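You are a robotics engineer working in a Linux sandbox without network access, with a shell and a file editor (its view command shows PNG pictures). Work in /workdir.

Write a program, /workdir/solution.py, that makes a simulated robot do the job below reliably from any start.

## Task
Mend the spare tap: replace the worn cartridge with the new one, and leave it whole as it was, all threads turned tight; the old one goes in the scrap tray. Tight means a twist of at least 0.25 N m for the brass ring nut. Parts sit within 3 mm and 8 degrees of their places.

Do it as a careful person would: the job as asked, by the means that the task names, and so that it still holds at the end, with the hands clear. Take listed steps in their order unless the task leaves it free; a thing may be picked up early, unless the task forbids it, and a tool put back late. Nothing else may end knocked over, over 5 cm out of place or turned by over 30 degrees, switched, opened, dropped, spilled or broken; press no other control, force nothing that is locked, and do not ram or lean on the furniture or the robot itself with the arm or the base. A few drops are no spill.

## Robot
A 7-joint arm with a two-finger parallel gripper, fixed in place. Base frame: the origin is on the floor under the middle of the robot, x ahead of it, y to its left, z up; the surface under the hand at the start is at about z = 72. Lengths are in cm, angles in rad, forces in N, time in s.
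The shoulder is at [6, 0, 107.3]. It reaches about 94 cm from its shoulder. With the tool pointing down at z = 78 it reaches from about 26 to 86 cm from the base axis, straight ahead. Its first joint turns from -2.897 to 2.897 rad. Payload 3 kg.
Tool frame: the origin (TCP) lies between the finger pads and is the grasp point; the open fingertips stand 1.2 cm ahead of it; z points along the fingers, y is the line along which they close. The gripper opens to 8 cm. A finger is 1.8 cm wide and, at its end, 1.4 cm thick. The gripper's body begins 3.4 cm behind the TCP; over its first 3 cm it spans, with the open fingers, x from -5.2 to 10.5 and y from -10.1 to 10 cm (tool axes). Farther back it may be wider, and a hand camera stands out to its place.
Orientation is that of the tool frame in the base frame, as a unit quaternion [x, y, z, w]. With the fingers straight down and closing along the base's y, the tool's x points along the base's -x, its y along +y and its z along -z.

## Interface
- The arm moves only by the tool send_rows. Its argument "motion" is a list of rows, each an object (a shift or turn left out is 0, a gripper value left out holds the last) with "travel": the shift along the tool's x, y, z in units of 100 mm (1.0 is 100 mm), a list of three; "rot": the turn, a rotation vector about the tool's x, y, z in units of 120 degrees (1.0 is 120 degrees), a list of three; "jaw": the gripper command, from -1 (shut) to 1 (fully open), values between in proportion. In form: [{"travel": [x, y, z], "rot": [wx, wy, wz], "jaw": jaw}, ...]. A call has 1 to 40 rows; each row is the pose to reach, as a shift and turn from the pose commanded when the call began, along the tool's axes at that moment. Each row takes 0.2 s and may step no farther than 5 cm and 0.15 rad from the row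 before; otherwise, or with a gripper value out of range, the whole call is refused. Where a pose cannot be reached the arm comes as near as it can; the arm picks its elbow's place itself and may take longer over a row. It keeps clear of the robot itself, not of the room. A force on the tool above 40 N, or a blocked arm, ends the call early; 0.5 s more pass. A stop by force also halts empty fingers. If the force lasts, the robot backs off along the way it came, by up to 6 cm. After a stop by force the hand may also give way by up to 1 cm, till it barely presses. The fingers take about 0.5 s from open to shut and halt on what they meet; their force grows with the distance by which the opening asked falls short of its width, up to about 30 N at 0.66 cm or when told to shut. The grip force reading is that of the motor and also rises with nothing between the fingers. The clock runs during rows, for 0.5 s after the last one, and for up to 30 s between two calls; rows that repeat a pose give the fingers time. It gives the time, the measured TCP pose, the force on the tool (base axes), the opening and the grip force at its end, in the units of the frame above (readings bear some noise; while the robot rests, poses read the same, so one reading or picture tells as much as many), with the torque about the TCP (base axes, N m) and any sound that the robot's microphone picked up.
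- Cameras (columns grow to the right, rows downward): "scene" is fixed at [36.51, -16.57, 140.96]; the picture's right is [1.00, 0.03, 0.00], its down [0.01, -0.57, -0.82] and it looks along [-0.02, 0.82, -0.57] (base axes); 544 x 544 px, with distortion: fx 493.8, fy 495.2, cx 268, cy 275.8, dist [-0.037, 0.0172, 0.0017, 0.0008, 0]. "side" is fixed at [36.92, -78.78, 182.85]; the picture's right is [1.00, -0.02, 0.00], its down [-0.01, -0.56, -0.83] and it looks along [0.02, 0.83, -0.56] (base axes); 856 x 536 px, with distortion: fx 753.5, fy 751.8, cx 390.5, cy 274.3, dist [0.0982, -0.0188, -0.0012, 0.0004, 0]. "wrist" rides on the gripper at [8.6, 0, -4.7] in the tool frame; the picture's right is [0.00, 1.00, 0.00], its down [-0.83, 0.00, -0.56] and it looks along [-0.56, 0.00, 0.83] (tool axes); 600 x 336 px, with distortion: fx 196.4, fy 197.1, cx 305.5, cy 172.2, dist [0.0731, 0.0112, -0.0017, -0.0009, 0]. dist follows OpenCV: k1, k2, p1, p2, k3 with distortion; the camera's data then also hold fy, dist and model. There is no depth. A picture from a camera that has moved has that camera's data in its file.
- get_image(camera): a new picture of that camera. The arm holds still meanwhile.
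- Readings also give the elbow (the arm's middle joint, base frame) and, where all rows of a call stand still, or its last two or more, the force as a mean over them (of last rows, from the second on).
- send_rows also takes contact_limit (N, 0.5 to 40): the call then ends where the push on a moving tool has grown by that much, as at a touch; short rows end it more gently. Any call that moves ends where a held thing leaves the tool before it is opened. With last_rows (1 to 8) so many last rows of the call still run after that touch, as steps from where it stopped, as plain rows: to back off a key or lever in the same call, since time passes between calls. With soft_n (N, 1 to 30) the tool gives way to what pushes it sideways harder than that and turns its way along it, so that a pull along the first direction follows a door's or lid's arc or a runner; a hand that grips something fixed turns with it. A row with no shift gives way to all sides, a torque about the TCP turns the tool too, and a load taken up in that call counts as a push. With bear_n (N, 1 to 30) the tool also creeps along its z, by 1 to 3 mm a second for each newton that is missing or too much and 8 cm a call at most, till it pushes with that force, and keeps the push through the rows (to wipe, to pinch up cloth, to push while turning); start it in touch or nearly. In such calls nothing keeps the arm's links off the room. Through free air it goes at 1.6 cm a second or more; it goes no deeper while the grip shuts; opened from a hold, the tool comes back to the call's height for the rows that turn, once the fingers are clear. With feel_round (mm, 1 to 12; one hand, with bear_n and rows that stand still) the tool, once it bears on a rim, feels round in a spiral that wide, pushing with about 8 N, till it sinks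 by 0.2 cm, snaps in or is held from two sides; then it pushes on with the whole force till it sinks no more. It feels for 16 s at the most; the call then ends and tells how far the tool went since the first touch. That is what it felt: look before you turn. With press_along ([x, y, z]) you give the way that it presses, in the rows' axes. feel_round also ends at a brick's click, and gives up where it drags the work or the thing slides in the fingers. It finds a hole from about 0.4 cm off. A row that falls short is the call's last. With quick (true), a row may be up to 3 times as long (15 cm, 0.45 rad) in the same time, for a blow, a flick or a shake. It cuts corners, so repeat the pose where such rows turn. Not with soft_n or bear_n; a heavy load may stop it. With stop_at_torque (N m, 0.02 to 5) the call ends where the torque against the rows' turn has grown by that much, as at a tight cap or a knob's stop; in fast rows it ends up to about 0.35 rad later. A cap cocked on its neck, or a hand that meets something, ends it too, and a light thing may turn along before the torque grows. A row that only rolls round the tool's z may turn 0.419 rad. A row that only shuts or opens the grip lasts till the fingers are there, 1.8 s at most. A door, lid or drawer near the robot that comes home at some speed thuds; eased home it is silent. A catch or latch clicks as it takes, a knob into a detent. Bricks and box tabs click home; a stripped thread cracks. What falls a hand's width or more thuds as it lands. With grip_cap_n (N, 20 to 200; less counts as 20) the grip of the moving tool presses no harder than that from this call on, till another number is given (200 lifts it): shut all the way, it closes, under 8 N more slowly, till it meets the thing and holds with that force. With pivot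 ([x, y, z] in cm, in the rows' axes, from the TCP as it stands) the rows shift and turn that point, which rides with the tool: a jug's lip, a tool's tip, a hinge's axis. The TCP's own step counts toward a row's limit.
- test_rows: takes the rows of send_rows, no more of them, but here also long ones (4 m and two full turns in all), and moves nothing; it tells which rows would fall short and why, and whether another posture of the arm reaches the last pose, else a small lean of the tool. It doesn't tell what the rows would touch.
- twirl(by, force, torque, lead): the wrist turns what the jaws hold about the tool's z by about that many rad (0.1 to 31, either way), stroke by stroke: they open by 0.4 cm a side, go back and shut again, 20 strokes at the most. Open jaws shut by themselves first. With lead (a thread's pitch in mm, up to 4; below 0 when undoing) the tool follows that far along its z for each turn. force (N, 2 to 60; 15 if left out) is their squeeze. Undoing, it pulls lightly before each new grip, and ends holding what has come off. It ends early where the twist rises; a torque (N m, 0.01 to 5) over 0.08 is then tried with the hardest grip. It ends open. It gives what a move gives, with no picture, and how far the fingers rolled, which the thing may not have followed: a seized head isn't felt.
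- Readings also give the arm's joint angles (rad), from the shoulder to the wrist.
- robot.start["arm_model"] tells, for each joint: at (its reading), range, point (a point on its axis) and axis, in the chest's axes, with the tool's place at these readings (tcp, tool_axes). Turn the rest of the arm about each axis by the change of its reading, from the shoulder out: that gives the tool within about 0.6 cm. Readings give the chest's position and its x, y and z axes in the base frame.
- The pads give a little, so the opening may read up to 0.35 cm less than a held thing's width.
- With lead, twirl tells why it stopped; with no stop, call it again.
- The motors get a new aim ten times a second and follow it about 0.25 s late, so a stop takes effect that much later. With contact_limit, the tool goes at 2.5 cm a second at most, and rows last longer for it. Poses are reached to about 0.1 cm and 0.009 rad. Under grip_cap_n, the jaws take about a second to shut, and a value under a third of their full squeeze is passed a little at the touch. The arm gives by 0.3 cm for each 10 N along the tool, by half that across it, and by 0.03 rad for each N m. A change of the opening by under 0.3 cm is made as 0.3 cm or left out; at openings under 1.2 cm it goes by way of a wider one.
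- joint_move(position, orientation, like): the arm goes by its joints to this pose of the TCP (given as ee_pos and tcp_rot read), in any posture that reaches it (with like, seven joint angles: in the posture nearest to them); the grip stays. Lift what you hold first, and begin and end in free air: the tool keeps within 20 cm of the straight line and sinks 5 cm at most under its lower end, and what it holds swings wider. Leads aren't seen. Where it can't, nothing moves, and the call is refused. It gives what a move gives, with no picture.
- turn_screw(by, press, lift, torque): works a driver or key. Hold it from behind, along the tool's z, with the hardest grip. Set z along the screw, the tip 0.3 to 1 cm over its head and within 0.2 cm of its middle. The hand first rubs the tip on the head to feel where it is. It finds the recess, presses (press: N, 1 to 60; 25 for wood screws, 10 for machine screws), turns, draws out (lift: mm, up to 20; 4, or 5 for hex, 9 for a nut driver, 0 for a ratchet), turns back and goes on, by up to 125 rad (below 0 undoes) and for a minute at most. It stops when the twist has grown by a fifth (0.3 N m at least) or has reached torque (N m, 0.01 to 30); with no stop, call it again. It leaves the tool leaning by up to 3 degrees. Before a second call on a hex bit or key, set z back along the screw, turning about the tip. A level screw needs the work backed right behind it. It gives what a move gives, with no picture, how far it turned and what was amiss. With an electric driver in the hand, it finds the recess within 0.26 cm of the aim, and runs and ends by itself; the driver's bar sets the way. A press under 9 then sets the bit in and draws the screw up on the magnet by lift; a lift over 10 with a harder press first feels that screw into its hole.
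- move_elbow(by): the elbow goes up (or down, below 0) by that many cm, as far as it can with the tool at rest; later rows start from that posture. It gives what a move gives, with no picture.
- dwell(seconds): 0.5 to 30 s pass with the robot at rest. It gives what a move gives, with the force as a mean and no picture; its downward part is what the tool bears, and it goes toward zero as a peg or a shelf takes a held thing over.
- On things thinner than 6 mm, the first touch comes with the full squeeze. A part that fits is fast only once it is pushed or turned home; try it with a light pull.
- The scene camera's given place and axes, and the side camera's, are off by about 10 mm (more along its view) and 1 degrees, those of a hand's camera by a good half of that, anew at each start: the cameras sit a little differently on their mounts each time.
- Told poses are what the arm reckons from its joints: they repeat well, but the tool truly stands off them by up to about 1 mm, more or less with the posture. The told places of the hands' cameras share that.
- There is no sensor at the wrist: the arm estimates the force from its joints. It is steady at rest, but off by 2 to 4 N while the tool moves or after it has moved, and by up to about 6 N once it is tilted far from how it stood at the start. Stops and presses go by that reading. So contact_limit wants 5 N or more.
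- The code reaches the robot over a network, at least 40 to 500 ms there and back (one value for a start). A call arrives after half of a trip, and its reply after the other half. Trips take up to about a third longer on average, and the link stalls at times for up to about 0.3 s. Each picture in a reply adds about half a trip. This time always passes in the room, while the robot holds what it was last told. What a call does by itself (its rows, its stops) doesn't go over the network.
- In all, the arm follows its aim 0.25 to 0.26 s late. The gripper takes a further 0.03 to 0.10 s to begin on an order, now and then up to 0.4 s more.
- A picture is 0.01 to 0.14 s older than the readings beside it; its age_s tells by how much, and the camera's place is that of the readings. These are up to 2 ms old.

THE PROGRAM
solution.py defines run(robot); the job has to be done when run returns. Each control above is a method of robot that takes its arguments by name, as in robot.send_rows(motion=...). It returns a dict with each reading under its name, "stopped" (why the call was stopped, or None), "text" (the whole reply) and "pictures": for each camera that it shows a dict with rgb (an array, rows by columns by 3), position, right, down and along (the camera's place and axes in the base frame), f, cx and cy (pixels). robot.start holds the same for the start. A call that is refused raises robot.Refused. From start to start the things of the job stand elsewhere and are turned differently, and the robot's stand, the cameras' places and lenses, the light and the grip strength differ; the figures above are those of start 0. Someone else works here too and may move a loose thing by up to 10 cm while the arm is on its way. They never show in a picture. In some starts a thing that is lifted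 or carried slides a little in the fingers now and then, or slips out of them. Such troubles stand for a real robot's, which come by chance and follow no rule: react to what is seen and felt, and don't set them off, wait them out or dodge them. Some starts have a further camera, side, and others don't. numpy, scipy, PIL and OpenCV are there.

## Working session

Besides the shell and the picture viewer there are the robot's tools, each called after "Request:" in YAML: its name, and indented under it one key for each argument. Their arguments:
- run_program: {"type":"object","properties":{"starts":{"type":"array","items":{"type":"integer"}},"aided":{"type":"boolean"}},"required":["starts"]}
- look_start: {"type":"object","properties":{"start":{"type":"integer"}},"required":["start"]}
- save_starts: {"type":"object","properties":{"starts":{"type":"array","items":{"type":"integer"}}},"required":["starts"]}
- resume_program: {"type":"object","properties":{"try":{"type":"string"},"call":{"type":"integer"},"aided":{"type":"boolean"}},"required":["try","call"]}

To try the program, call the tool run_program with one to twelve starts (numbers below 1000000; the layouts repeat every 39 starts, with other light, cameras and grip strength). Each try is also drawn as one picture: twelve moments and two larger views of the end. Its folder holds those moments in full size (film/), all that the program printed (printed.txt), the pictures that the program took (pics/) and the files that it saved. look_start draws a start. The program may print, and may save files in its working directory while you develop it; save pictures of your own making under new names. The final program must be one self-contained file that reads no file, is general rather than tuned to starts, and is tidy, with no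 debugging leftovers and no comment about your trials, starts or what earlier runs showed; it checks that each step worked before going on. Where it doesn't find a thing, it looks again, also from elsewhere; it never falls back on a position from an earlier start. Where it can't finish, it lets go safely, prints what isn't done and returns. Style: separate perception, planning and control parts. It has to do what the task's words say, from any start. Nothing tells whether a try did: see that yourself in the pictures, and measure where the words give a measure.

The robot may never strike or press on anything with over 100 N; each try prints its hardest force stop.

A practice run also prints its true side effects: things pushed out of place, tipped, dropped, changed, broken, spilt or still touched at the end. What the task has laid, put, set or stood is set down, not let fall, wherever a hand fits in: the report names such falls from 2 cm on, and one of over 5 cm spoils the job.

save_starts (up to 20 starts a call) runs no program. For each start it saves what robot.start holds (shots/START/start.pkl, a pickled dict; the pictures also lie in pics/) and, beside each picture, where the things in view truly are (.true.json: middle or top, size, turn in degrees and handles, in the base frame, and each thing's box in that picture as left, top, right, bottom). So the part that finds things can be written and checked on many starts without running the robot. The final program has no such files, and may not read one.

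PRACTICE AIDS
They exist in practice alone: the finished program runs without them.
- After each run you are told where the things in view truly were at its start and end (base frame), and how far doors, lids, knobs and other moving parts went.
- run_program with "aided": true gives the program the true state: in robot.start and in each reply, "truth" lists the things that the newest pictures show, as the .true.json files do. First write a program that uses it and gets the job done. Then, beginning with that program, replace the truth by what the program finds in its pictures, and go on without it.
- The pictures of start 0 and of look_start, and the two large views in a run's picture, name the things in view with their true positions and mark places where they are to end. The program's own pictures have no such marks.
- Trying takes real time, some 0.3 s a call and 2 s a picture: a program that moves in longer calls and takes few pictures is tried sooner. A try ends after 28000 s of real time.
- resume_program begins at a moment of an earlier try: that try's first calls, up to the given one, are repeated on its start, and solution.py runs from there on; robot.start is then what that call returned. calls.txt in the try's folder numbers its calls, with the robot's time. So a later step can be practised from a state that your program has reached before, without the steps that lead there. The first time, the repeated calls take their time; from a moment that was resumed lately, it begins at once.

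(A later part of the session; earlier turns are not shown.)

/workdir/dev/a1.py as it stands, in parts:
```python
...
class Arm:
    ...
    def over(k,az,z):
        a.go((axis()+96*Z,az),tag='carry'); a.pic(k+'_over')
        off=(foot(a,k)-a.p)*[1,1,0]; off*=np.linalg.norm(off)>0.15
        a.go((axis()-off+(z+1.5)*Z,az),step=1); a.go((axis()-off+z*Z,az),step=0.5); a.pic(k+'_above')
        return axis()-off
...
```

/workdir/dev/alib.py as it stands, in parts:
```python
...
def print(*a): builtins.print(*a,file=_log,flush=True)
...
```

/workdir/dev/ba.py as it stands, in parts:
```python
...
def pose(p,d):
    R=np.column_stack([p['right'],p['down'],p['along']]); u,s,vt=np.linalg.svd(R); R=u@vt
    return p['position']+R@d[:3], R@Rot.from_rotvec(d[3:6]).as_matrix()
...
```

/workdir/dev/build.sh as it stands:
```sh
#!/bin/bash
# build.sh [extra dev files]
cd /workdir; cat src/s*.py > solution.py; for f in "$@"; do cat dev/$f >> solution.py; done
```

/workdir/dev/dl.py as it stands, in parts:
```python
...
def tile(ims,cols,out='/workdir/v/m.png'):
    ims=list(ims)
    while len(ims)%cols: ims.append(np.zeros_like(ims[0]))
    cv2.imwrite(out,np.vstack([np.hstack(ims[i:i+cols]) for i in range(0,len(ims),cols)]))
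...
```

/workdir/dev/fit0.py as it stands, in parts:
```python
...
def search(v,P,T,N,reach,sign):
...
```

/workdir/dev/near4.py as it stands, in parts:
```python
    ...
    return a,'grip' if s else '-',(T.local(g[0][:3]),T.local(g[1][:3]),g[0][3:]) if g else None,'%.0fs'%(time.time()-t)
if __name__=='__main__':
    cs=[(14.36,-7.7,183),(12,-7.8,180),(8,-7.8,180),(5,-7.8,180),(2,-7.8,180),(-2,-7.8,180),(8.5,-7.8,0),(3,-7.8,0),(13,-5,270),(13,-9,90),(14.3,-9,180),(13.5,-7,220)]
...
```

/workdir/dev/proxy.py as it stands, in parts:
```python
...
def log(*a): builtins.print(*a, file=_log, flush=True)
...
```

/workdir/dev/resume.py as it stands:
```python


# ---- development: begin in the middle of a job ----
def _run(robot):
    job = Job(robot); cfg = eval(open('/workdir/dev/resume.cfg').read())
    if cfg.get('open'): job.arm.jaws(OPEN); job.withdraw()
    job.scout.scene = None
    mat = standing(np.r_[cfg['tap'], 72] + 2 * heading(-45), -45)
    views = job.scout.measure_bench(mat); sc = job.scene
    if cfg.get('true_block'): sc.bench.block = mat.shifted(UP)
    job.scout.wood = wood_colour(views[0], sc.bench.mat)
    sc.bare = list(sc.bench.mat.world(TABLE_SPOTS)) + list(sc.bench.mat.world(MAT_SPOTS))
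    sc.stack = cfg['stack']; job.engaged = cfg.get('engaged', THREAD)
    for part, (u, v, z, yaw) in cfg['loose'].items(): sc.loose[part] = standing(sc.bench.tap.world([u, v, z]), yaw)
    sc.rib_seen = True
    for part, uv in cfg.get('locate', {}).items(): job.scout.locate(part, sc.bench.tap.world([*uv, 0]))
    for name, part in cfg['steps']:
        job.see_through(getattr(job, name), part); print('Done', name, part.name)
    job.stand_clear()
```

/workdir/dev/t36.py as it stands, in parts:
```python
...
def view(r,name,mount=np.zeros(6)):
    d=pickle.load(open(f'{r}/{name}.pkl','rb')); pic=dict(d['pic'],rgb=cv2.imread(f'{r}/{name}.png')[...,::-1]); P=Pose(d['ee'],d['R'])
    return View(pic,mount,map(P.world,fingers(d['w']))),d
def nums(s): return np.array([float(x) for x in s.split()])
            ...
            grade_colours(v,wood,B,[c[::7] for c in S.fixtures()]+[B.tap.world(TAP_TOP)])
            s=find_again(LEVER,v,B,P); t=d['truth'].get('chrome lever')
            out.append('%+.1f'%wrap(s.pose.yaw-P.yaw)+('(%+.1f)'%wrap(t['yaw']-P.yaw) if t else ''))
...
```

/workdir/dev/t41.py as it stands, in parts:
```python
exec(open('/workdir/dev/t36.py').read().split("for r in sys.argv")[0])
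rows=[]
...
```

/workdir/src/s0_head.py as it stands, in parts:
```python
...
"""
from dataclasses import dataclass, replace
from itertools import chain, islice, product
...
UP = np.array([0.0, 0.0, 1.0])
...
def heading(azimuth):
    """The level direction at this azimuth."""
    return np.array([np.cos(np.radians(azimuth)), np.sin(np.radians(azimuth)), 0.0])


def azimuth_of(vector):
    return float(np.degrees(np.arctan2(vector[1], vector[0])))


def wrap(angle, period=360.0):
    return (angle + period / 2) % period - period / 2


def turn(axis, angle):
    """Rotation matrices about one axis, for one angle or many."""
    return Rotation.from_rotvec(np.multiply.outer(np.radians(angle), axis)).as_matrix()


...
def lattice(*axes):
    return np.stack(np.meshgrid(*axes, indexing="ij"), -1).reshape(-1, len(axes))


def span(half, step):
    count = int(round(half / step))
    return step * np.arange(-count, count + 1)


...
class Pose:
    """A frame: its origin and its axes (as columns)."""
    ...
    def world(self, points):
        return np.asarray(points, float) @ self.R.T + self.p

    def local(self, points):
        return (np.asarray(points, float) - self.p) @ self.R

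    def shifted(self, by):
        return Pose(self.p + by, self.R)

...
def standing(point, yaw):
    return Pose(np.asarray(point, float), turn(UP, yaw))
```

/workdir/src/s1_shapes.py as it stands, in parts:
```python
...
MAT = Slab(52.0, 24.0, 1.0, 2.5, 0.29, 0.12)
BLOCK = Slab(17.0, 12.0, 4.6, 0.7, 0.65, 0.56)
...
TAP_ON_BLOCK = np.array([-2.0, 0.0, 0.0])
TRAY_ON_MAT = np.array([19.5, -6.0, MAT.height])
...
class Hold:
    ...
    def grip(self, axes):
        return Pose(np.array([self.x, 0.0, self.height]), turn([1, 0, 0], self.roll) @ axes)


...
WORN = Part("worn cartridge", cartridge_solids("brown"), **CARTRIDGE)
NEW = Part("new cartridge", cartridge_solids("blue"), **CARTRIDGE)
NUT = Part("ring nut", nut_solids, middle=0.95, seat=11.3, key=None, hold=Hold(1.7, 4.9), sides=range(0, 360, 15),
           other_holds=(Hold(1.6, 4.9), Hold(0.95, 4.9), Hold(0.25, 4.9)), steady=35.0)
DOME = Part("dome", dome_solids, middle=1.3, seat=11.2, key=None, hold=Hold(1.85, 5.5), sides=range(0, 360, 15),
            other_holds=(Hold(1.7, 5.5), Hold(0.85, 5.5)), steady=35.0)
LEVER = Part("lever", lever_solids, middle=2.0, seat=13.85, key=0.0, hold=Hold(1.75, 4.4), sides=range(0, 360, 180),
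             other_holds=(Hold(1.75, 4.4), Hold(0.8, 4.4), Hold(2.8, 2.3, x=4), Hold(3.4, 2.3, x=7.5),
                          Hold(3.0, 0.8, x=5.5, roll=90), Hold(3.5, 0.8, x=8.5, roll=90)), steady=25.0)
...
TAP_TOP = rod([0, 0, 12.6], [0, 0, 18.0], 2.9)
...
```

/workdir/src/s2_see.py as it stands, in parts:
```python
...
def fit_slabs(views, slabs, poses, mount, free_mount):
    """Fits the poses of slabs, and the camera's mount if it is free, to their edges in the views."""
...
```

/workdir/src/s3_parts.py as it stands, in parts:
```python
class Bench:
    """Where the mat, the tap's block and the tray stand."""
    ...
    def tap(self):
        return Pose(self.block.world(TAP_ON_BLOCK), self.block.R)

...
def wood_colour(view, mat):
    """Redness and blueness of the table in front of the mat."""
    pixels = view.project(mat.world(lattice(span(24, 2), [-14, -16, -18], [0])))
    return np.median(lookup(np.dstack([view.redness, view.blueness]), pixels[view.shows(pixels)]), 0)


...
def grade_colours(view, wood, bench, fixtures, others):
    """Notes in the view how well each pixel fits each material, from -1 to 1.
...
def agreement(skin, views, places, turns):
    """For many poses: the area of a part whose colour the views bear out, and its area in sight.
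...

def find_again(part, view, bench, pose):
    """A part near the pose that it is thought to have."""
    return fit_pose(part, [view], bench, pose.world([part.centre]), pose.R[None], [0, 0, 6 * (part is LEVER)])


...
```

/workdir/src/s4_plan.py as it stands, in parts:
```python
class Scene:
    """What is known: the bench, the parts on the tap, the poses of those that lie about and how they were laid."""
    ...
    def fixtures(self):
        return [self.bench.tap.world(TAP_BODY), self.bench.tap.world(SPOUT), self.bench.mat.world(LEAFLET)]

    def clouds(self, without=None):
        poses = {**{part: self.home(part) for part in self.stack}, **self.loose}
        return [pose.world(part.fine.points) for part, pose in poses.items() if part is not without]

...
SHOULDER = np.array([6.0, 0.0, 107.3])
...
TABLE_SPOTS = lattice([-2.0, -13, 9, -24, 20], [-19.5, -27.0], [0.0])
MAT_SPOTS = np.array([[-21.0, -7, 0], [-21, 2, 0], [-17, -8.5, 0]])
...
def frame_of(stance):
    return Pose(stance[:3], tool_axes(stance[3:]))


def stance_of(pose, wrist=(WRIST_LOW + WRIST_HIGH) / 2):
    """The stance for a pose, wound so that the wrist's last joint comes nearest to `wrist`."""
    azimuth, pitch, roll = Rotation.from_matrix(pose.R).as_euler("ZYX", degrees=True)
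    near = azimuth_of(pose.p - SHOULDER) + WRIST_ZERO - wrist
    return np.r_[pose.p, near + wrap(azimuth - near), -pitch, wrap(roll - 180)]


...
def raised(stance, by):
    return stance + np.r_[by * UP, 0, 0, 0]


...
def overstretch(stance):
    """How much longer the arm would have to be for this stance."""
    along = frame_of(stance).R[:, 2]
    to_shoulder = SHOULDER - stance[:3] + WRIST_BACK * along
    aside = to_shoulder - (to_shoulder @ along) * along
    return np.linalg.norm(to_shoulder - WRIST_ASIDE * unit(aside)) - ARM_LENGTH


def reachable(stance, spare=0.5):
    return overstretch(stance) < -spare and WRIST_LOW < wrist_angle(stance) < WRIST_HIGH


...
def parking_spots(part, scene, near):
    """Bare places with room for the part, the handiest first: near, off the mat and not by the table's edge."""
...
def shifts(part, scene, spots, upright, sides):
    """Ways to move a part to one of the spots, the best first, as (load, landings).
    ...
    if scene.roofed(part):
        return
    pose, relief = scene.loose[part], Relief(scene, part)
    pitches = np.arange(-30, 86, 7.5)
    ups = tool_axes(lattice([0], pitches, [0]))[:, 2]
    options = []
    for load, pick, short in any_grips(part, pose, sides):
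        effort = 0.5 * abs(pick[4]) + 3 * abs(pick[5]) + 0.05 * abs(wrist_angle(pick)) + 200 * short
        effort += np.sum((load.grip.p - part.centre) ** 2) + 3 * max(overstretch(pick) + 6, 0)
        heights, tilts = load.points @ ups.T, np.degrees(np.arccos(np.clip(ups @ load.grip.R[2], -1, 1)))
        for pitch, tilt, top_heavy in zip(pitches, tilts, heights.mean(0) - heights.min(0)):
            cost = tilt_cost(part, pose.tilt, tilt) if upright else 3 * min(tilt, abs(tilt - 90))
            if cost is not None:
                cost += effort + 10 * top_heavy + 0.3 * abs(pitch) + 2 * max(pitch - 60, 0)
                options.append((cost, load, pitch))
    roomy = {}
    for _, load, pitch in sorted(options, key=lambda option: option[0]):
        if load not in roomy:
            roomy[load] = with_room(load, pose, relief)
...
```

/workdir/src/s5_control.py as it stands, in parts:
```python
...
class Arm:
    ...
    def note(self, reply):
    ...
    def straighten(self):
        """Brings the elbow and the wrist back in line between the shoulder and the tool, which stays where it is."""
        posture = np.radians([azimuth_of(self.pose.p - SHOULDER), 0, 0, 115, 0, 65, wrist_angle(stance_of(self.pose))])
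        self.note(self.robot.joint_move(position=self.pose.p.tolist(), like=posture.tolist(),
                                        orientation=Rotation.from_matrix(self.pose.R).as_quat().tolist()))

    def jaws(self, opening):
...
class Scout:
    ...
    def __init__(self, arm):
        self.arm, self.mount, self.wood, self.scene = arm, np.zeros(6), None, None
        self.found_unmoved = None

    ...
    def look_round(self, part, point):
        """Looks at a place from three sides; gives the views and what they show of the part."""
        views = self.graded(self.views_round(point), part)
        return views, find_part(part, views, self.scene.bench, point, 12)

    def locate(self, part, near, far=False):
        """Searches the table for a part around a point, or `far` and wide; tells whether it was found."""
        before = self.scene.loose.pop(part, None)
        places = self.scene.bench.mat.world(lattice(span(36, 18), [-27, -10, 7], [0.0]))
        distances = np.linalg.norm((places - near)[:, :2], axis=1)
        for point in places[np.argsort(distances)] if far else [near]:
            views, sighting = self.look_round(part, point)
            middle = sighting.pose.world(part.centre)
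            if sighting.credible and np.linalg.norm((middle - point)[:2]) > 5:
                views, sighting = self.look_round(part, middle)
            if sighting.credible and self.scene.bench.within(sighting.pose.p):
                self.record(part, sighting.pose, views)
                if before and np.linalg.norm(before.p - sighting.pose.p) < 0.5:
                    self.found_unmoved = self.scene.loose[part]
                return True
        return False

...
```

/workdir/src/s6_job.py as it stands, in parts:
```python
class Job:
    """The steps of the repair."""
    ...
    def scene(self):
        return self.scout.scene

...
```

```bash
cd /workdir && cp solution_final_094.py solution.py && cat dev/t36.py | head -20; grep -n "TAP_TOP\|TAP_BODY\|SPOUT =\|LEAFLET =\|ATTEMPTS" src/*.py | head -12; grep -l "lever slipped\|DROP.*lever" runs/*/printed.txt runs/*/log.txt 2>/dev/null | wc -l; grep -h "## locate lever" runs/0[6-9]*/log.txt | awk '{print}' | wc -l
```

```text
import sys,glob,re,pickle
exec(''.join(open(f).read() for f in sorted(glob.glob('/workdir/src/s[0-4]*.py'))))
np.set_printoptions(precision=2,suppress=True,linewidth=200)
def view(r,name,mount=np.zeros(6)):
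    d=pickle.load(open(f'{r}/{name}.pkl','rb')); pic=dict(d['pic'],rgb=cv2.imread(f'{r}/{name}.png')[...,::-1]); P=Pose(d['ee'],d['R'])
    return View(pic,mount,map(P.world,fingers(d['w']))),d
def nums(s): return np.array([float(x) for x in s.split()])
for r in sys.argv[1:]:
    L=open(r+'/log.txt').read().splitlines()
    try:
        m=next(filter(None,(re.search(r'## survey tap \[(.*?)\] yaw (\S+)',l) for l in L)))
    except StopIteration: continue
    T=standing(nums(m.group(1)),float(m.group(2))); block=Pose(T.world(-TAP_ON_BLOCK),T.R); mat=block.shifted(-UP)
    V=[view(r,re.search(r'pic (\S+)',l).group(1))[0] for l in L if 'pic p' in l and 'measure_bench' in l][-5:]
    (mat,block),mount=fit_slabs(V,[MAT,BLOCK],[mat,block],np.zeros(6),True)
    B=Bench(mat,block,mat@standing(TRAY_ON_MAT,0)); wood=wood_colour(V[0],mat); S=Scene(B); out=[]
    for l in L:
        if 'pic p' in l: last=re.search(r'pic (\S+)',l).group(1)
        m=re.search(r'## measure_tap tap \[(.*?)\] yaw (\S+)',l)
        if m: T=standing(nums(m.group(1)),float(m.group(2)))
src/s1_shapes.py:229:TAP_BODY = rod([0, 0, 4.5], [0, 0, 12.6], 2.9)
src/s1_shapes.py:230:TAP_TOP = rod([0, 0, 12.6], [0, 0, 18.0], 2.9)
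src/s1_shapes.py:231:SPOUT = np.vstack([rod([2, 0, 8.3], [16, 0, 11.8], 1.3), rod([2, 0, 6.1], [16, 0, 8.0], 1.3)])
src/s1_shapes.py:232:LEAFLET = block_of([-34, 0, 0], [32, 26, 0], 0.3)
src/s1_shapes.py:233:LEAFLET = LEAFLET + [0, 13, MAT.height] + np.outer(np.minimum(2.0 * LEAFLET[:, 1], 28), UP)
src/s4_plan.py:24:        return [self.bench.tap.world(TAP_BODY), self.bench.tap.world(SPOUT), self.bench.mat.world(LEAFLET)]
src/s5_control.py:11:ATTEMPTS = 22
src/s5_control.py:167:        fixtures = [cloud[::7] for cloud in scene.fixtures()] + [scene.bench.tap.world(TAP_TOP)]
src/s6_job.py:17:        for _ in range(ATTEMPTS):
78
335
```

```bash
cd /workdir && cat > dev/t42.py <<'E'
exec(open('/workdir/dev/t36.py').read().split("for r in sys.argv")[0])
from multiprocessing import Pool
def perched(views,B):
    part=LEVER; tap=B.tap
    turns=tap.R@Rotation.from_euler("ZYX",lattice(span(30,6),np.arange(15,61,5.0),span(15,15)),degrees=True).as_matrix()
    places=np.tile(tap.world([0.4,0,15.4]),(len(turns),1))
    sup=agreement(part.coarse,views,places,turns)[0]; i=sup.argmax()
    return Pose(places[i],turns[i]),agreement(part.fine,views,places[i:i+1],turns[i:i+1])[0][0]
def do(r):
    out=[]
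    L=open(r+'/log.txt').read().splitlines()
    if not any('## locate lever' in l for l in L): return out
    m=next(filter(None,(re.search(r'## survey tap \[(.*?)\] yaw (\S+)',l) for l in L)),None)
    if m: T=standing(nums(m.group(1)),float(m.group(2)))
    elif 'start252' in r: T=standing([54.8,60.5,73],-45)
    else: return out
    block=Pose(T.world(-TAP_ON_BLOCK),T.R); mat=block.shifted(-UP)
    V=[view(r,re.search(r'pic (\S+)',l).group(1))[0] for l in L if 'pic p' in l and 'measure_bench' in l][-5:]
    f=fit_slabs(V,[MAT,BLOCK],[mat,block],np.zeros(6),True)
    if not f: return out
    (mat,block),mount=f
    B=Bench(mat,block,mat@standing(TRAY_ON_MAT,0)); wood=wood_colour(V[0],mat); S=Scene(B); S.stack=[WORN,NUT,DOME]; pics=[]; looks=[]
    for l in L:
        if 'pic p' in l: pics.append(re.search(r'pic (\S+)',l).group(1))
        m=re.search(r'## measure_tap tap \[(.*?)\] yaw (\S+)',l)
        if m: T=standing(nums(m.group(1)),float(m.group(2))); B.block=Pose(T.world(-TAP_ON_BLOCK),T.R)
        m=re.search(r'## look_round support (\S+) tilt (\d+)',l)
        if m: looks.append((pics[-3:],float(m.group(1))))
        if '## locate' in l:
            if '## locate lever' in l:
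                for names,sup in looks[:3]:
                    W=[view(r,n,mount) for n in names]; t=W[-1][1]['truth'].get('chrome lever'); 
                    if np.linalg.norm((W[-1][1]['ee']-B.tap.p)[:2])>12: continue
                    W=[w[0] for w in W]
                    for v in W: grade_colours(v,wood,B,[c[::7] for c in S.fixtures()]+[B.tap.world(TAP_TOP)],S.clouds(LEVER))
                    P,s=perched(W,B)
                    out.append('%s ground %.1f perched %.1f yaw %.0f tilt %.0f truth %s %s %s'%(r[5:],sup,s,wrap(P.yaw-B.tap.yaw),P.tilt,np.round(B.tap.local(t['centre']),1) if t else '',t and t['yaw'],t and t['tilt']))
            looks=[]
    return out
if __name__=='__main__':
    rs=sorted(os.path.dirname(f) for f in glob.glob('runs/0[5-9]*/log.txt')) if (os:=__import__('os')) else 0
    with Pool(4) as p:
        for o in p.imap(do,rs):
            for l in o: print(l,flush=True)
E
nproc; time OMP_NUM_THREADS=1 python dev/t42.py > /tmp/p.txt 2>/tmp/p.err; tail -3 /tmp/p.err; wc -l /tmp/p.txt; awk '$5>$3-1.5 || $5>1' /tmp/p.txt | head -50
```

```text
2
184 /tmp/p.txt
060_start1001 ground -0.5 perched -1.6 yaw 30 tilt 61 truth [ 10.7 -17.3   0.6] -4.0 175
060_start1001 ground -0.6 perched -1.8 yaw 0 tilt 61 truth [ 10.8 -17.3   0.6] -4.0 175
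060_start1004 ground -0.5 perched -1.7 yaw 12 tilt 61 truth [  9.4 -21.7   1.2] 25.0 0
060_start1004 ground -0.5 perched -1.9 yaw 0 tilt 61 truth [  9.4 -21.7   1.2] 25.0 0
060_start1004 ground -0.5 perched -1.3 yaw 18 tilt 47 truth [  9.4 -21.7   1.2] 25.0 0
060_start1005 ground -0.5 perched -1.6 yaw 30 tilt 61 truth [ -8.8 -68.3 -66.8] 166.0 175
060_start1005 ground -0.6 perched -1.8 yaw 0 tilt 61 truth [ -8.8 -68.3 -66.8] 166.0 175
060_start1005 ground -0.5 perched -1.2 yaw 12 tilt 42 truth [ -8.8 -68.3 -66.8] 166.0 175
060_start1008 ground -0.5 perched -1.6 yaw 12 tilt 61 truth [ 17.4 -19.2   0.6] -32.0 175
060_start1008 ground -0.8 perched -1.8 yaw 0 tilt 61 truth [ 17.4 -19.2   0.6] -32.0 175
060_start1008 ground -0.5 perched -1.2 yaw 12 tilt 42 truth [ 17.4 -19.2   0.6] -32.0 175
060_start1010 ground 5.4 perched 3.5 yaw 0 tilt 20 truth [ 4.4  0.  16. ] -44.0 10
060_start1011 ground -0.5 perched -1.9 yaw 12 tilt 61 truth [ 12.6 -30.4   0.6] 7.0 175
060_start1011 ground -0.5 perched -1.8 yaw 12 tilt 61 truth [ 12.7 -30.3   0.6] 7.0 175
060_start1011 ground -0.5 perched -1.9 yaw -30 tilt 61 truth [ 12.7 -30.3   0.6] 7.0 175
060_start1011 ground -0.5 perched -1.2 yaw 18 tilt 38 truth [ 12.7 -30.3   0.6] 7.0 175
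065_start1016 ground -0.5 perched -1.7 yaw 6 tilt 61 truth [ 10.6 -15.    1.1] -17.0 90
065_start1016 ground -0.5 perched -1.9 yaw 6 tilt 61 truth [ 10.5 -15.    1.1] -17.0 90
065_start1016 ground -0.5 perched -1.9 yaw -30 tilt 61 truth [ 10.5 -15.    1.1] -17.0 90
066_start1024 ground -0.5 perched -1.6 yaw 24 tilt 60 truth [ 14.4 -24.6   0.2] -23.0 23
066_start1024 ground -0.5 perched -1.4 yaw 24 tilt 47 truth [ 14.4 -24.6   0.2] -23.0 23
066_start1028 ground -0.5 perched -1.8 yaw 12 tilt 61 truth [ 12.4 -20.7   0.2] 17.0 23
066_start1028 ground -0.5 perched -1.8 yaw 18 tilt 61 truth [ 12.4 -20.7   0.2] 17.0 23
066_start1028 ground -0.5 perched -1.2 yaw 12 tilt 56 truth [ 12.4 -20.7   0.2] 17.0 23
083_start1032 ground 5.3 perched 3.0 yaw 0 tilt 15 truth [ 4.2  0.2 15.9] -45.0 1
090_start1046 ground -0.5 perched -1.5 yaw 24 tilt 47 truth [ 14.5 -23.7   0.6] 25.0 175
090_start1046 ground -0.5 perched -1.7 yaw 0 tilt 61 truth [ 14.5 -23.7   0.6] 25.0 175
090_start1046 ground -0.4 perched -1.7 yaw -30 tilt 61 truth [ 14.5 -23.7   0.6] 25.0 175
090_start1046 ground -0.3 perched -1.1 yaw 6 tilt 61 truth [ 14.5 -23.7   0.6] 25.0 175
092_start1032 ground -0.5 perched -1.5 yaw 18 tilt 47 truth [  2.1 -29.2   0.6] -64.0 175
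092_start1032 ground -0.5 perched -1.9 yaw 6 tilt 61 truth [  2.1 -29.2   0.6] -64.0 175
092_start1032 ground -0.5 perched -1.3 yaw 30 tilt 47 truth [  2.1 -29.2   0.6] -64.0 175
096_start252 ground 2.7 perched 2.0 yaw -6 tilt 47 truth [ 4.8  0.3 14. ] -52.0 46
096_start252 ground 3.0 perched 1.5 yaw 0 tilt 47 truth [ 4.7  0.4 14. ] -52.0 46
096_start252 ground 2.7 perched 2.3 yaw 0 tilt 47 truth [ 4.7  0.4 14. ] -51.0 46
096_start252 ground 3.3 perched 1.9 yaw 6 tilt 45 truth [ 4.7  0.5 14. ] -51.0 46
096_start252 ground 3.5 perched 1.8 yaw 6 tilt 45 truth [ 4.7  0.6 14. ] -51.0 47
096_start252 ground 3.3 perched 2.5 yaw 0 tilt 47 truth [ 4.7  0.6 14. ] -50.0 47
096_start252 ground -0.6 perched -1.8 yaw 0 tilt 61 truth [23.8 10.   1.4] -132.0 90
096_start252 ground -0.5 perched -1.2 yaw 6 tilt 42 truth [23.8 10.   1.4] -132.0 90
real	1m0.414s
user	1m45.215s
sys	0m3.110s
```

```bash
cd /workdir && sort -k5,5gr /tmp/p.txt | sed -n 9,14p; for r in 060_start1010 083_start1032; do grep -n "## locate lever" -B3 -A14 runs/$r/log.txt | grep -v " pic " | cut -c1-170 | head -22; echo; done
```

```text
096_start252 ground 2.5 perched 1.0 yaw -6 tilt 47 truth [ 4.8  0.3 14. ] -52.0 46
055_start153 ground 23.5 perched -1.1 yaw 18 tilt 60 truth  None None
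066_start1028 ground 4.0 perched -1.1 yaw 30 tilt 15 truth [  5.  -15.3   0.7] -46.0 90
083_start1030 ground 24.4 perched -1.1 yaw 30 tilt 60 truth [  5.7 -10.4   2.2] -46.0 0
083_start1030 ground 24.6 perched -1.1 yaw 12 tilt 56 truth [  7.2 -10.7   2.2] -45.0 0
083_start1030 ground 24.6 perched -1.1 yaw 12 tilt 56 truth [  7.2 -10.7   2.2] -45.0 0
46- 39 t98 travel<look_round<locate     n19 [13.46 -7.65 95.53] [389   0   0] q3 33 q7 -148 F[0 0 0] w 8.00    
48-      ## look_round support -0.5 tilt 159 4.6s
49:      ## locate lever not loose rib True 8.9s
50- 41 t109 travel<measure_tap<take_off  n25 [-0.05 -0.06 95.9 ] [225   0   0] q3 6 q7 15 F[-2  1  0] w 8.00    
52-      ## measure_tap tap [47.46 67.53 73.  ] yaw -44.7 | err [-0.23  0.02] 0.3 0.2s
53- 43 t114 travel<take_off<set_aside    n15 [ 0.    0.03 93.22] [315   0   0] q3 18 q7 -72 F[-1  0  1] w 8.00    
54- 44 t116 feel<take_off<set_aside      n7 [ 0.09  0.02 88.58] [315   0   0] q3 17 q7 -71 F[-1  0  1] w 8.00    
55- 45 t118 jaws<close_on<take_off       n3 [ 0.09  0.05 88.57] [315   0   0] q3 17 q7 -71 F[2 2 1] w 4.38    
56- 46 t120 pull_free<take_off<set_aside n5 [ 0.07  0.03 89.44] [315   0   0] q3 17 q7 -71 F[-1 -1 -1] w 4.38 off[ 0.25 -0.02 -0.07] tilt 9   
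57- 47 t126 travel<land<put_down         n21 [  0.03 -19.56  76.38] [315   0   0] q3 16 q7 -59 F[-1 -1 -2] w 4.38 off[ 0.17 -0.1  -0.02] tilt 8   
58- 48 t128 feel<land<put_down           n11 [ -0.07 -19.5   73.46] [315   0   0] q3 14 q7 -58 F[-1  0  0] w 4.38 off[ 0.14 -0.03 -0.03] tilt 8  stopped in row 10: the fo
59- 49 t130 jaws<let_go<land             n3 [ -0.   -19.41  73.45] [315   0   0] q3 14 q7 -58 F[-1  0  0] w 7.47    
60- 50 t132 withdraw<land<put_down       n5 [ -0.   -19.48  80.43] [315   0   0] q3 18 q7 -60 F[-2  0  1] w 7.47    
61- 51 t133 jaws<withdraw<land           n3 [ -0.02 -19.48  80.43] [315   0   0] q3 18 q7 -60 F[-2  0  1] w 7.97    
63-      ## find_again support 18.2 moved [-0.01 -0.08  0.01]

38- 33 t79 travel<look_round<locate     n19 [  7.61 -11.02  95.46] [385   0  -1] q3 13 q7 -155 F[ 0 -1  0] w 7.99    
40-      ## look_round support -0.5 tilt 99 4.8s
41:      ## locate lever not loose rib True 9.4s
42- 35 t90 travel<measure_tap<take_off  n25 [ 0.03 -0.   96.01] [225   0   0] q3 -12 q7 2 F[ 0 -2  0] w 7.99    
44-      ## measure_tap tap [54.63 60.43 73.  ] yaw -44.9 | err [-0.16  0.01] 0.1 0.2s
45- 37 t94 travel<take_off<set_aside    n15 [ 0.03  0.01 93.2 ] [315   0   0] q3 0 q7 -83 F[0 0 0] w 7.99    
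46- 38 t97 feel<take_off<set_aside      n7 [-0.02  0.04 88.6 ] [315   0   0] q3 1 q7 -84 F[-2 -1  0] w 7.99    
47- 39 t98 jaws<close_on<take_off       n3 [-0.05  0.05 88.6 ] [315   0   0] q3 1 q7 -84 F[-1 -1  0] w 4.37    
48- 40 t100 pull_free<take_off<set_aside n5 [-0.06  0.06 89.46] [315   0   0] q3 1 q7 -84 F[ 0  0 -1] w 4.37 off[ 0.25 -0.01  0.04] tilt 0   
49- 41 t105 travel<land<put_down         n21 [  0.04 -19.62  76.3 ] [315   0   0] q3 1 q7 -80 F[ 0 -1  0] w 4.37 off[ 0.26 -0.06  0.01] tilt 0   
50- 42 t108 feel<land<put_down           n11 [  0.   -19.51  73.79] [315   0   0] q3 1 q7 -81 F[ 0 -2  1] w 4.37 off[ 0.23 -0.02  0.  ] tilt 0  stopped in row 9: the forc
51- 43 t110 jaws<let_go<land             n3 [  0.   -19.51  73.79] [315   0   0] q3 1 q7 -81 F[ 0 -2  0] w 7.49    
52- 44 t111 withdraw<land<put_down       n5 [  0.   -19.56  80.77] [315   0   0] q3 1 q7 -81 F[-1 -2  0] w 7.49    
53- 45 t113 jaws<withdraw<land           n3 [ -0.01 -19.56  80.77] [315   0   0] q3 1 q7 -81 F[-1 -2  0] w 7.97    
55-      ## find_again support 19.0 moved [ 0.15 -0.27  0.01]
--
471-383 t948 travel<look_round<locate     n19 [  0.25 -19.52  95.52] [153   0   0] q3 13 q7 83 F[-1 -1  0] w 7.99    
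473-      ## look_round support 23.0 tilt 0 5.3s
474:      ## locate lever at [  3.68 -17.54  -0.99] yaw -160 tilt 0 | err [-0.28 -0.08 -0.04] yaw 1 tilt 0 rib True 5.3s
475-385 t957 travel<measure_tap<install   n12 [ 0.04 -0.01 95.95] [224   0   0] q3 19 q7 13 F[0 0 0] w 7.99    
477-      ## measure_tap tap [54.54 60.5  73.  ] yaw -45.4 | err [-0.15 -0.01] -0.4 0.1s
478-387 t961 travel<pick<install          n11 [  3.68 -17.48  80.75] [200   0   0] q3 14 q7 40 F[0 0 0] w 7.99    
```

```bash
cd /workdir && python - <<'E'
import pickle,glob,re,numpy as np
s=pickle.load(open(sorted(glob.glob('shots/*/start.pkl'))[0],'rb'))
print([np.round(np.degrees(j['range'])).tolist() for j in s['arm_model']['joints']] if 'joints' in s['arm_model'] else s['arm_model'])
rows=[]
for f in sorted(glob.glob('runs/0[6-9]*/log.txt')):
    L=[l for l in open(f).read().splitlines() if ' pic ' not in l]
    T=None
    for i,l in enumerate(L):
        m=re.search(r'## (?:survey|measure_tap) tap \[(.*?)\] yaw (\S+)',l)
        if m: T=np.array([float(x) for x in m.group(1).split()])
        m=re.search(r'feel<pick<carry +n\d+ \[(.*?)\] \[(.*?)\] q3 (\S+)',l)
        if m and T is not None:
            p=np.array([float(x) for x in m.group(1).split()]); az,pi,ro=[float(x) for x in m.group(2).split()]
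            c=s_=np.sqrt(.5); w=T[:2]+[c*p[0]+s_*p[1],-s_*p[0]+c*p[1]]
            b=np.degrees(np.arctan2(w[1],w[0]-6)); out=np.sin(np.radians(pi))*np.cos(np.radians(az-b)); lat=np.sin(np.radians(pi))*np.sin(np.radians(az-b))
            bad=any('out of reach' in x for x in L[i-6:i+4])
            rows.append((out,lat,bad,f[5:18]))
print(len(rows))
for r in sorted(rows,reverse=True):
    if r[0]>0.3 or r[2]: print('%.2f %.2f %s %s'%r)
E
```

```text
{'at': [0.95173, -0.1405, 0.65834, 2.17084, 0.09739, 1.08298, 1.55858], 'range': [[-2.86234, 2.86234], [-1.72788, 1.72788], [-2.86234, 2.86234], [0.10472, 3.03687], [-2.86234, 2.86234], [-0.57596, 3.12414], [-3.64774, 2.07694]], 'point': [[6.0, 0.0, 0.0], [6.0, 0.0, 0.0], [3.43, -3.61, 31.29], [3.07, 4.59, 32.2], [2.69, 42.37, 21.5], [2.69, 42.37, 21.5], [2.79, 51.19, 10.81]], 'axis': [[0.0, 0.0, 1.0], [-0.8144, 0.5803, 0.0], [-0.0813, -0.1141, 0.9901], [-0.9957, -0.0342, -0.0857], [0.0099, 0.8838, -0.4677], [-0.9999, 0.0113, 0.0003], [-0.0003, 0.0011, -1.0]], 'slides': [False, False, False, False, False, False, False], 'tcp': [2.79, 51.2, 0.81], 'tool_axes': [[-1.0, -0.0009, 0.0003], [-0.0009, 1.0, 0.0011], [-0.0003, 0.0011, -1.0]]}
225
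0.87 -0.00 True 097_start252/
0.80 0.04 False 060_start1010
0.67 0.00 False 060_start1001
0.61 -0.52 False 065_start1020
0.50 0.02 False 065_start1020
0.47 0.17 False 087_start1042
0.46 0.10 False 083_start1036
0.45 -0.21 False 065_start1020
0.45 0.05 False 090_start1048
0.43 0.05 False 065_start1017
0.43 -0.08 False 065_start1015
0.43 -0.14 False 092_start1012
0.43 -0.26 False 092_start1013
0.42 0.20 False 065_start1017
0.41 -0.02 False 083_start1035
0.41 -0.68 False 060_start1008
0.40 -0.24 False 066_start1026
0.40 -0.13 False 060_start1009
0.40 -0.30 False 060_start1006
0.40 -0.35 True 065_start1023
0.39 -0.02 False 092_start1050
0.39 0.02 False 065_start1013
0.39 0.03 False 065_start1015
0.39 0.04 False 083_start1033
0.39 -0.04 False 065_start1017
0.39 0.12 False 060_start1011
0.39 -0.32 False 060_start1002
0.38 0.07 False 065_start1012
0.37 0.01 False 065_start1012
0.37 -0.01 False 065_start1016
0.37 0.11 False 065_start1012
0.37 -0.69 False 065_start1014
0.37 0.08 False 092_start1012
0.37 0.14 False 065_start1012
0.36 -0.05 False 060_start1008
0.34 0.11 False 092_start1012
0.34 0.11 False 092_start1012
0.33 0.07 False 060_start1009
0.33 0.09 False 092_start1012
0.32 -0.05 False 065_start1021
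0.31 -0.13 False 066_start1012
0.31 -0.39 False 060_start1006
0.31 -0.39 False 060_start1006
0.30 -0.64 False 060_start1000
0.18 -0.18 True 087_start1043
```

```bash
cd /workdir && sed -n 225,236p src/s1_shapes.py && python - <<'E'
import re
def sub(f,a,b):
    s=open(f).read(); assert s.count(a)==1,(f,a,s.count(a)); open(f,'w').write(s.replace(a,b))
sub('src/s1_shapes.py',"SPOUT = np.vstack(","LEVER_PERCH = np.array([0.4, 0.0, 15.4])  # the lever's foot when it hangs on the tip of the stem\nSPOUT = np.vstack(")
sub('src/s3_parts.py','''def find_again(part, view, bench, pose):''','''def find_perched(views, tap):
    """The lever's pose if it lies on top of the tap, or None; there only its blade stands out."""
    angles = lattice(span(30, 6), np.arange(15, 61, 5.0), [0])
    turns = tap.R @ Rotation.from_euler("ZYX", angles, degrees=True).as_matrix()
    places = np.tile(tap.world(LEVER_PERCH), (len(turns), 1))
    support = agreement(LEVER.fine, views, places, turns)[0]
    return Pose(places[0], turns[support.argmax()]) if support.max() > 0.2 else None


def find_again(part, view, bench, pose):''')
sub('src/s5_control.py','''        """Searches the table for a part around a point, or `far` and wide; tells whether it was found."""
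        before = self.scene.loose.pop(part, None)
''','''        """Searches for a part around a point, or `far` and wide; tells whether it was found lying loose.

        The lever may hang askew on the stem, which counts as loose, or have fallen back level.
        """
        before, tap = self.scene.loose.pop(part, None), self.scene.bench.tap
''')
sub('src/s5_control.py','''            views, sighting = self.look_round(part, point)
            middle = sighting.pose.world(part.centre)
''','''            views, sighting = self.look_round(part, point)
            in_doubt = part is LEVER and sighting.support < 8 and np.linalg.norm((point - tap.p)[:2]) < 12
            perched = in_doubt and find_perched(views, tap)
            if perched and perched.tilt > 30:
                self.scene.loose[part] = self.trusted = perched
                return True
            if perched and not far:
                return False
            middle = sighting.pose.world(part.centre)
''')
s=open('src/s5_control.py').read().replace('found_unmoved','trusted'); open('src/s5_control.py','w').write(s)
sub('src/s5_control.py','''        self.note(self.robot.joint_move(position=self.pose.p.tolist(), like=posture.tolist(),
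                                        orientation=Rotation.from_matrix(self.pose.R).as_quat().tolist()))
''','''        with suppress(self.robot.Refused):
            self.note(self.robot.joint_move(position=self.pose.p.tolist(), like=posture.tolist(),
                                            orientation=Rotation.from_matrix(self.pose.R).as_quat().tolist()))
''')
sub('src/s5_control.py','"""Brings the elbow and the wrist back in line between the shoulder and the tool, which stays where it is."""','"""Brings the elbow and the wrist back in line between the shoulder and the tool, if there is a way."""')
sub('src/s4_plan.py','''        effort += np.sum((load.grip.p - part.centre) ** 2) + 3 * max(overstretch(pick) + 6, 0)
''','''        effort += np.sum((load.grip.p - part.centre) ** 2) + 3 * max(overstretch(pick) + 6, 0)
        effort += 200 * max(outward(pick) - 0.55, 0)
''')
sub('src/s4_plan.py','''def reachable(stance, spare=0.5):''','''def outward(stance):
    """How far the tool points away from the robot; the more, the likelier the wrist flips over."""
    return frame_of(stance).R[:, 2] @ heading(azimuth_of(stance[:3] - SHOULDER))


def reachable(stance, spare=0.5):''')
E
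grep -n "^import\|^from" src/s0*.py; sed -i 's/^from dataclasses import/from contextlib import suppress\nfrom dataclasses import/' src/s0_head.py; grep -n "found_unmoved" dev/*.py | head -3
cat > dev/t43.py <<'E'
exec(open('/workdir/dev/t36.py').read().split("for r in sys.argv")[0])
T=standing([54.66,60.44,73],-45); block=Pose(T.world(-TAP_ON_BLOCK),T.R); mat=block.shifted(-UP)
mat=standing(np.r_[54.8,60.5,72]+2*heading(-45),-45)
S=Scene(Bench(mat,block,mat@standing(TRAY_ON_MAT,0))); S.stack=[WORN,NUT,DOME]; S.bare=list(mat.world(TABLE_SPOTS))+list(mat.world(MAT_SPOTS))
S.loose[NEW]=standing([41.4,68.1,73],-95)
for P in [Pose(T.world([-2.53,-8.91,3.5]),turn(UP,-73)@turn([0,1,0],y)@turn([1,0,0],180)) for y in (4,-4)]+[Pose(T.world(LEVER_PERCH),T.R@turn([0,1,0],a)) for a in (35,45,60)]:
    S.loose[LEVER]=P; print('tilt',P.tilt)
    for load,opts in islice(shifts(LEVER,S,parking_spots(LEVER,S,P.p),True,range(0,360,15)),4):
        pk=stance_of(P@load.grip); print('  ',load.grip.p,pk[3:],'out %.2f'%outward(pk),'land',opts[0].stance[3:],round(opts[0].pose.tilt),round(opts[0].drop,1))
E
python dev/t43.py
```

```text
    boxes = np.vstack([PALM_BOXES, FINGER_BOXES + [0, opening / 2, 0]])
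    return min(brick(folded, (low + high) / 2, (high - low) / 2).min() for low, high in boxes)


TAP_BODY = rod([0, 0, 4.5], [0, 0, 12.6], 2.9)
TAP_TOP = rod([0, 0, 12.6], [0, 0, 18.0], 2.9)
SPOUT = np.vstack([rod([2, 0, 8.3], [16, 0, 11.8], 1.3), rod([2, 0, 6.1], [16, 0, 8.0], 1.3)])
LEAFLET = block_of([-34, 0, 0], [32, 26, 0], 0.3)
LEAFLET = LEAFLET + [0, 13, MAT.height] + np.outer(np.minimum(2.0 * LEAFLET[:, 1], 28), UP)
6:from dataclasses import dataclass, replace
7:from itertools import chain, islice, product
9:import cv2
10:import numpy as np
11:from scipy.ndimage import gaussian_filter1d, maximum_filter1d
12:from scipy.optimize import least_squares
13:from scipy.spatial import KDTree
14:from scipy.spatial.transform import Rotation
dev/e10.py:63:        self.found_unmoved = None
dev/e10.py:72:                    self.found_unmoved = self.scene.loose[part]
dev/e10.py:80:        if blends_in(part, pose) or pose is self.found_unmoved:
tilt 175.99999999999997
   [0.  0.  0.8] [400.58  61.81   7.35] out 0.88 land [180. -30.   0.] 90 0.1
   [0.  0.  0.8] [382.31  68.21  10.46] out 0.87 land [180.  -22.5   0. ] 90 0
   [0.  0.  0.8] [382.31  68.21  10.46] out 0.87 land [180. -30.   0.] 82 0.1
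   [0.  0.  0.8] [226.94  -2.    -3.47] out 0.04 land [225.    7.5   0. ] 172 0
tilt 175.99999999999997
   [0.  0.  0.8] [229.53 -35.42   4.25] out 0.57 land [330.   52.5   0. ] 90 0
   [0.  0.  0.8] [229.53 -35.42   4.25] out 0.57 land [330.  60.   0.] 82 0.2
   [0.   0.   1.75] [243.08 -19.64   3.  ] out 0.34 land [330.   67.5   0. ] 90 1.0
   [0.  0.  0.8] [412.58  57.83  -6.52] out 0.84 land [180. -30.   0.] 90 0.1
tilt 34.999999999999986
   [0.   0.   1.75] [315.  -5.   0.] out 0.01 land [330.  30.   0.] 0 0
   [0.   0.   1.75] [135.   5.   0.] out 0.01 land [225. -30.   0.] 0 0.6
   [0.   0.   1.75] [315.  -12.5   0. ] out 0.02 land [330.   22.5   0. ] 0 0
   [0.  0.  0.8] [315.  -5.   0.] out 0.01 land [330.  30.   0.] 0 0.8
tilt 45.00000000000001
   [0.   0.   1.75] [315.  -0.   0.] out -0.00 land [330.  45.   0.] 0 0
   [0.   0.   1.75] [315.   -7.5   0. ] out 0.01 land [330.   37.5   0. ] 0 0
   [0.  0.  0.8] [315.  -0.   0.] out -0.00 land [330.  45.   0.] 0 0.8
   [0.   0.   1.75] [315. -15.   0.] out 0.02 land [330.  30.   0.] 0 0
tilt 59.999999999999986
   [0.   0.   1.75] [315.  -0.   0.] out -0.00 land [330.  60.   0.] 0 0.6
   [0.   0.   1.75] [315.   -7.5   0. ] out 0.01 land [330.   52.5   0. ] 0 0
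   [0.  0.  0.8] [315.  -0.   0.] out -0.00 land [330.  60.   0.] 0 1.6
   [0.   0.   1.75] [315. -15.   0.] out 0.02 land [330.  45.   0.] 0 0
```

```bash
cd /workdir && cat > dev/resume.cfg <<'E'
dict(open=True, true_block=False, tap=[54.8,60.5], stack=[WORN,NUT,DOME], loose={NEW:(-14.9,-4.1,0,-95)}, locate={LEVER:(0,0)}, steps=[('set_aside',LEVER)])
E
dev/build.sh proxy.py resume.py
```

```text
(no output)
```

Request:
resume_program:
  try: "094_start252"
  call: 22
  aided: true

```text
start 252: the program ran to its end; ended at 394 s after 145 calls; force stops 0; side effects: none; picture: runs/098_start252/film.png
truly, at the start (base frame, cm): new cartridge middle [41.4, 68.1, 76.5], turned -5.0 degrees; chrome dome middle [54.8, 60.5, 85.5], turned -45.0 degrees; chrome lever middle [57.7, 57.6, 89.0], turned -45.0 degrees; scrap tray top [65.8, 41.0, 73.4], turned -45.0 degrees
truly, at the end (base frame, cm): new cartridge middle [41.4, 68.1, 76.5], turned -5.0 degrees; chrome dome middle [54.8, 60.5, 85.5], turned -45.0 degrees; chrome lever middle [48.6, 45.3, 74.2], turned 70.0 degrees; worn cartridge middle [54.7, 60.4, 85.7], turned -45.0 degrees; scrap tray top [65.8, 40.9, 73.4], turned -44.0 degrees; spare tap middle [58.5, 56.8, 79.3], turned -45.0 degrees; green work board middle [56.2, 59.0, 72.5], turned -45.0 degrees; scrap tray middle [65.8, 40.9, 74.1], turned -44.0 degrees
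The lever slipped out of the fingers.
Done set_aside lever
```

```bash
cd /workdir && cut -c1-200 runs/098_start252/log.txt | grep -v " pic " | sed -n 8,40p
```

```text
 13 t70 travel<look_round<locate     n5 [ 0.   -0.06 95.48] [152   0   0] q3 3 q7 81 F[-2  0  0] w 7.99    
 15 t75 travel<look_round<locate     n19 [ 0.01  0.06 95.49] [271   0   0] q3 21 q7 -33 F[-1  1  0] w 7.99    
 17 t80 travel<look_round<locate     n19 [-0.01 -0.04 95.5 ] [391   0   0] q3 39 q7 -148 F[0 0 0] w 7.99    
      ## look_round support 2.3 tilt 138 6.6s
      ## locate lever at [ 0.4  0.  15.4] yaw -39 tilt 45 | err [0.04 0.14 0.06] yaw 13 tilt 46 rib True 6.8s
 19     test every row is in reach 
 20     test every row is in reach 
 21 t90 travel<pick<carry            n12 [ 1.62  0.16 96.58] [321   0   0] q3 29 q7 -82 F[-2  0  0] w 7.99    
 22 t92 jaws<pick<carry              n3 [ 1.63  0.15 96.59] [321   0   0] q3 29 q7 -82 F[-2  0  0] w 7.51    
 23 t93 pick<carry<stand_up          n2 [ 1.65  0.15 96.69] [321   0   0] q3 29 q7 -82 F[-2 -1  0] w 7.51    
      ## confirm lever at [ 0.4  0.  15.4] yaw -39 tilt 45 | err [0.04 0.14 0.06] yaw 13 tilt 46 0.0s
 24 t94 pick<carry<stand_up          n3 [ 1.59  0.14 93.93] [321   0   0] q3 29 q7 -81 F[-2  0  1] w 7.51    
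      ## confirm lever at [ 0.4  0.  15.4] yaw -39 tilt 45 | err [0.04 0.14 0.06] yaw 13 tilt 46 0.0s
 25 t97 feel<pick<carry              n9 [ 1.61  0.1  89.65] [321   0   0] q3 28 q7 -81 F[-1 -1  2] w 7.51    
 26 t98 jaws<close_on<pick           n3 [ 1.61  0.12 89.7 ] [321   0   0] q3 28 q7 -81 F[-1 -2  4] w 4.27    
 27 t100 travel<land<carry            n21 [ 1.32 -3.01 93.85] [323   7   0] q3 27 q7 -78 F[-1  0  0] w 0.00 off[ 2.86 17.06 16.94] tilt 83  stopped in row 5: the held thing left the tool; the commande
      ## set_aside LOST [53.46 57.41 93.85]
 28 t102 withdraw<recover<see_through n5 [  0.52  -3.11 100.84] [323   7   0] q3 28 q7 -79 F[0 2 0] w 0.00    
 29 t103 jaws<withdraw<recover        n3 [  0.52  -3.09 100.84] [323   7   0] q3 28 q7 -79 F[0 2 0] w 7.99    
 30 t107 travel<look_round<locate     n14 [ 1.34 -3.07 95.49] [390   0   0] q3 39 q7 -146 F[-2  1  2] w 7.99    
 32 t112 travel<look_round<locate     n19 [ 1.29 -2.98 95.52] [270   0   0] q3 20 q7 -33 F[-2  0  0] w 7.99    
 34 t116 travel<look_round<locate     n19 [ 1.36 -3.01 95.52] [150   0   0] q3 0 q7 80 F[-1  1  0] w 7.99    
      ## look_round support -0.5 tilt 158 5.9s
      ## locate lever not loose rib True 6.1s
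 36 t126 travel<measure_tap<take_off  n12 [ 0.01  0.03 95.93] [225   0   0] q3 12 q7 10 F[-1  0  0] w 7.99    
      ## measure_tap tap [54.64 60.47 73.  ] yaw -45.0 | err [-0.15  0.05] -0.0 0.2s
 38 t130 travel<take_off<set_aside    n15 [-0.01 -0.05 92.95] [315   0   0] q3 25 q7 -75 F[-2  1  0] w 7.99    
 39 t132 feel<take_off<set_aside      n7 [ 0.03 -0.02 88.61] [315   0   0] q3 24 q7 -75 F[-2  0  1] w 7.99    
 40 t134 jaws<close_on<take_off       n3 [-0.01  0.04 88.64] [315   0   0] q3 24 q7 -75 F[-1  2  1] w 0.84    
 41 t135 jaws<close_on<take_off       n3 [-0.01  0.05 88.63] [315   0   0] q3 24 q7 -75 F[-3  0  1] w 7.97    
 42 t137 feel<take_off<set_aside      n3 [-0.07 -0.05 89.9 ] [315   0   0] q3 24 q7 -75 F[-2  0  1] w 7.97    
 43 t139 jaws<close_on<take_off       n3 [ 0.05  0.05 89.91] [315   0   0] q3 24 q7 -75 F[1 2 1] w 0.78    
 44 t141 jaws<close_on<take_off       n3 [ 0.05  0.07 89.87] [315   0   0] q3 24 q7 -75 F[-2 -1  1] w 7.94    
```

```bash
cd /workdir && sed -n 46,50p runs/098_start252/calls.txt; cat > dev/lift.py <<'E'

def _run(robot):
    job = Job(robot); arm = job.arm; P = arm.pose
    for i in range(12):
        r = robot.send_rows(motion=arm.rows([raised(arm.stance, 0.5)] * 2)); arm.note(r)
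        t = robot.truth['chrome lever']; log('   lever', t['centre'], t['yaw'], t['tilt'], 'grip', r['grasp_force'])
E
dev/build.sh proxy.py lift.py
```

```text
46 94.2 s send_rows
47 96.8 s send_rows
48 98.4 s send_rows
49 99.9 s send_rows
50 101.6 s send_rows
```

Request:
resume_program:
  try: "098_start252"
  call: 48
  aided: true

```text
start 252: the program ran to its end; ended at 112 s after 12 calls; force stops 0; side effects: tap handle is still touched; picture: runs/099_start252/film.png
truly, at the start (base frame, cm): new cartridge middle [41.4, 68.1, 76.5], turned -5.0 degrees; chrome dome middle [54.8, 60.5, 85.5], turned -45.0 degrees; chrome lever middle [57.7, 57.6, 89.0], turned -45.0 degrees; scrap tray top [65.8, 41.0, 73.4], turned -45.0 degrees
truly, at the end (base frame, cm): new cartridge middle [41.4, 68.1, 76.5], turned -5.0 degrees; chrome dome middle [54.8, 60.5, 85.5], turned -45.0 degrees; chrome lever middle [57.7, 56.8, 92.9], turned -57.0 degrees; worn cartridge middle [54.7, 60.4, 85.7], turned -45.0 degrees; scrap tray top [65.8, 41.0, 73.4], turned -45.0 degrees; spare tap middle [58.5, 56.7, 79.3], turned -45.0 degrees; green work board middle [56.2, 59.0, 72.5], turned -45.0 degrees; scrap tray middle [65.8, 41.0, 74.1], turned -45.0 degrees; tap leaflet middle [74.3, 80.8, 85.3], turned -49.0 degrees
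```

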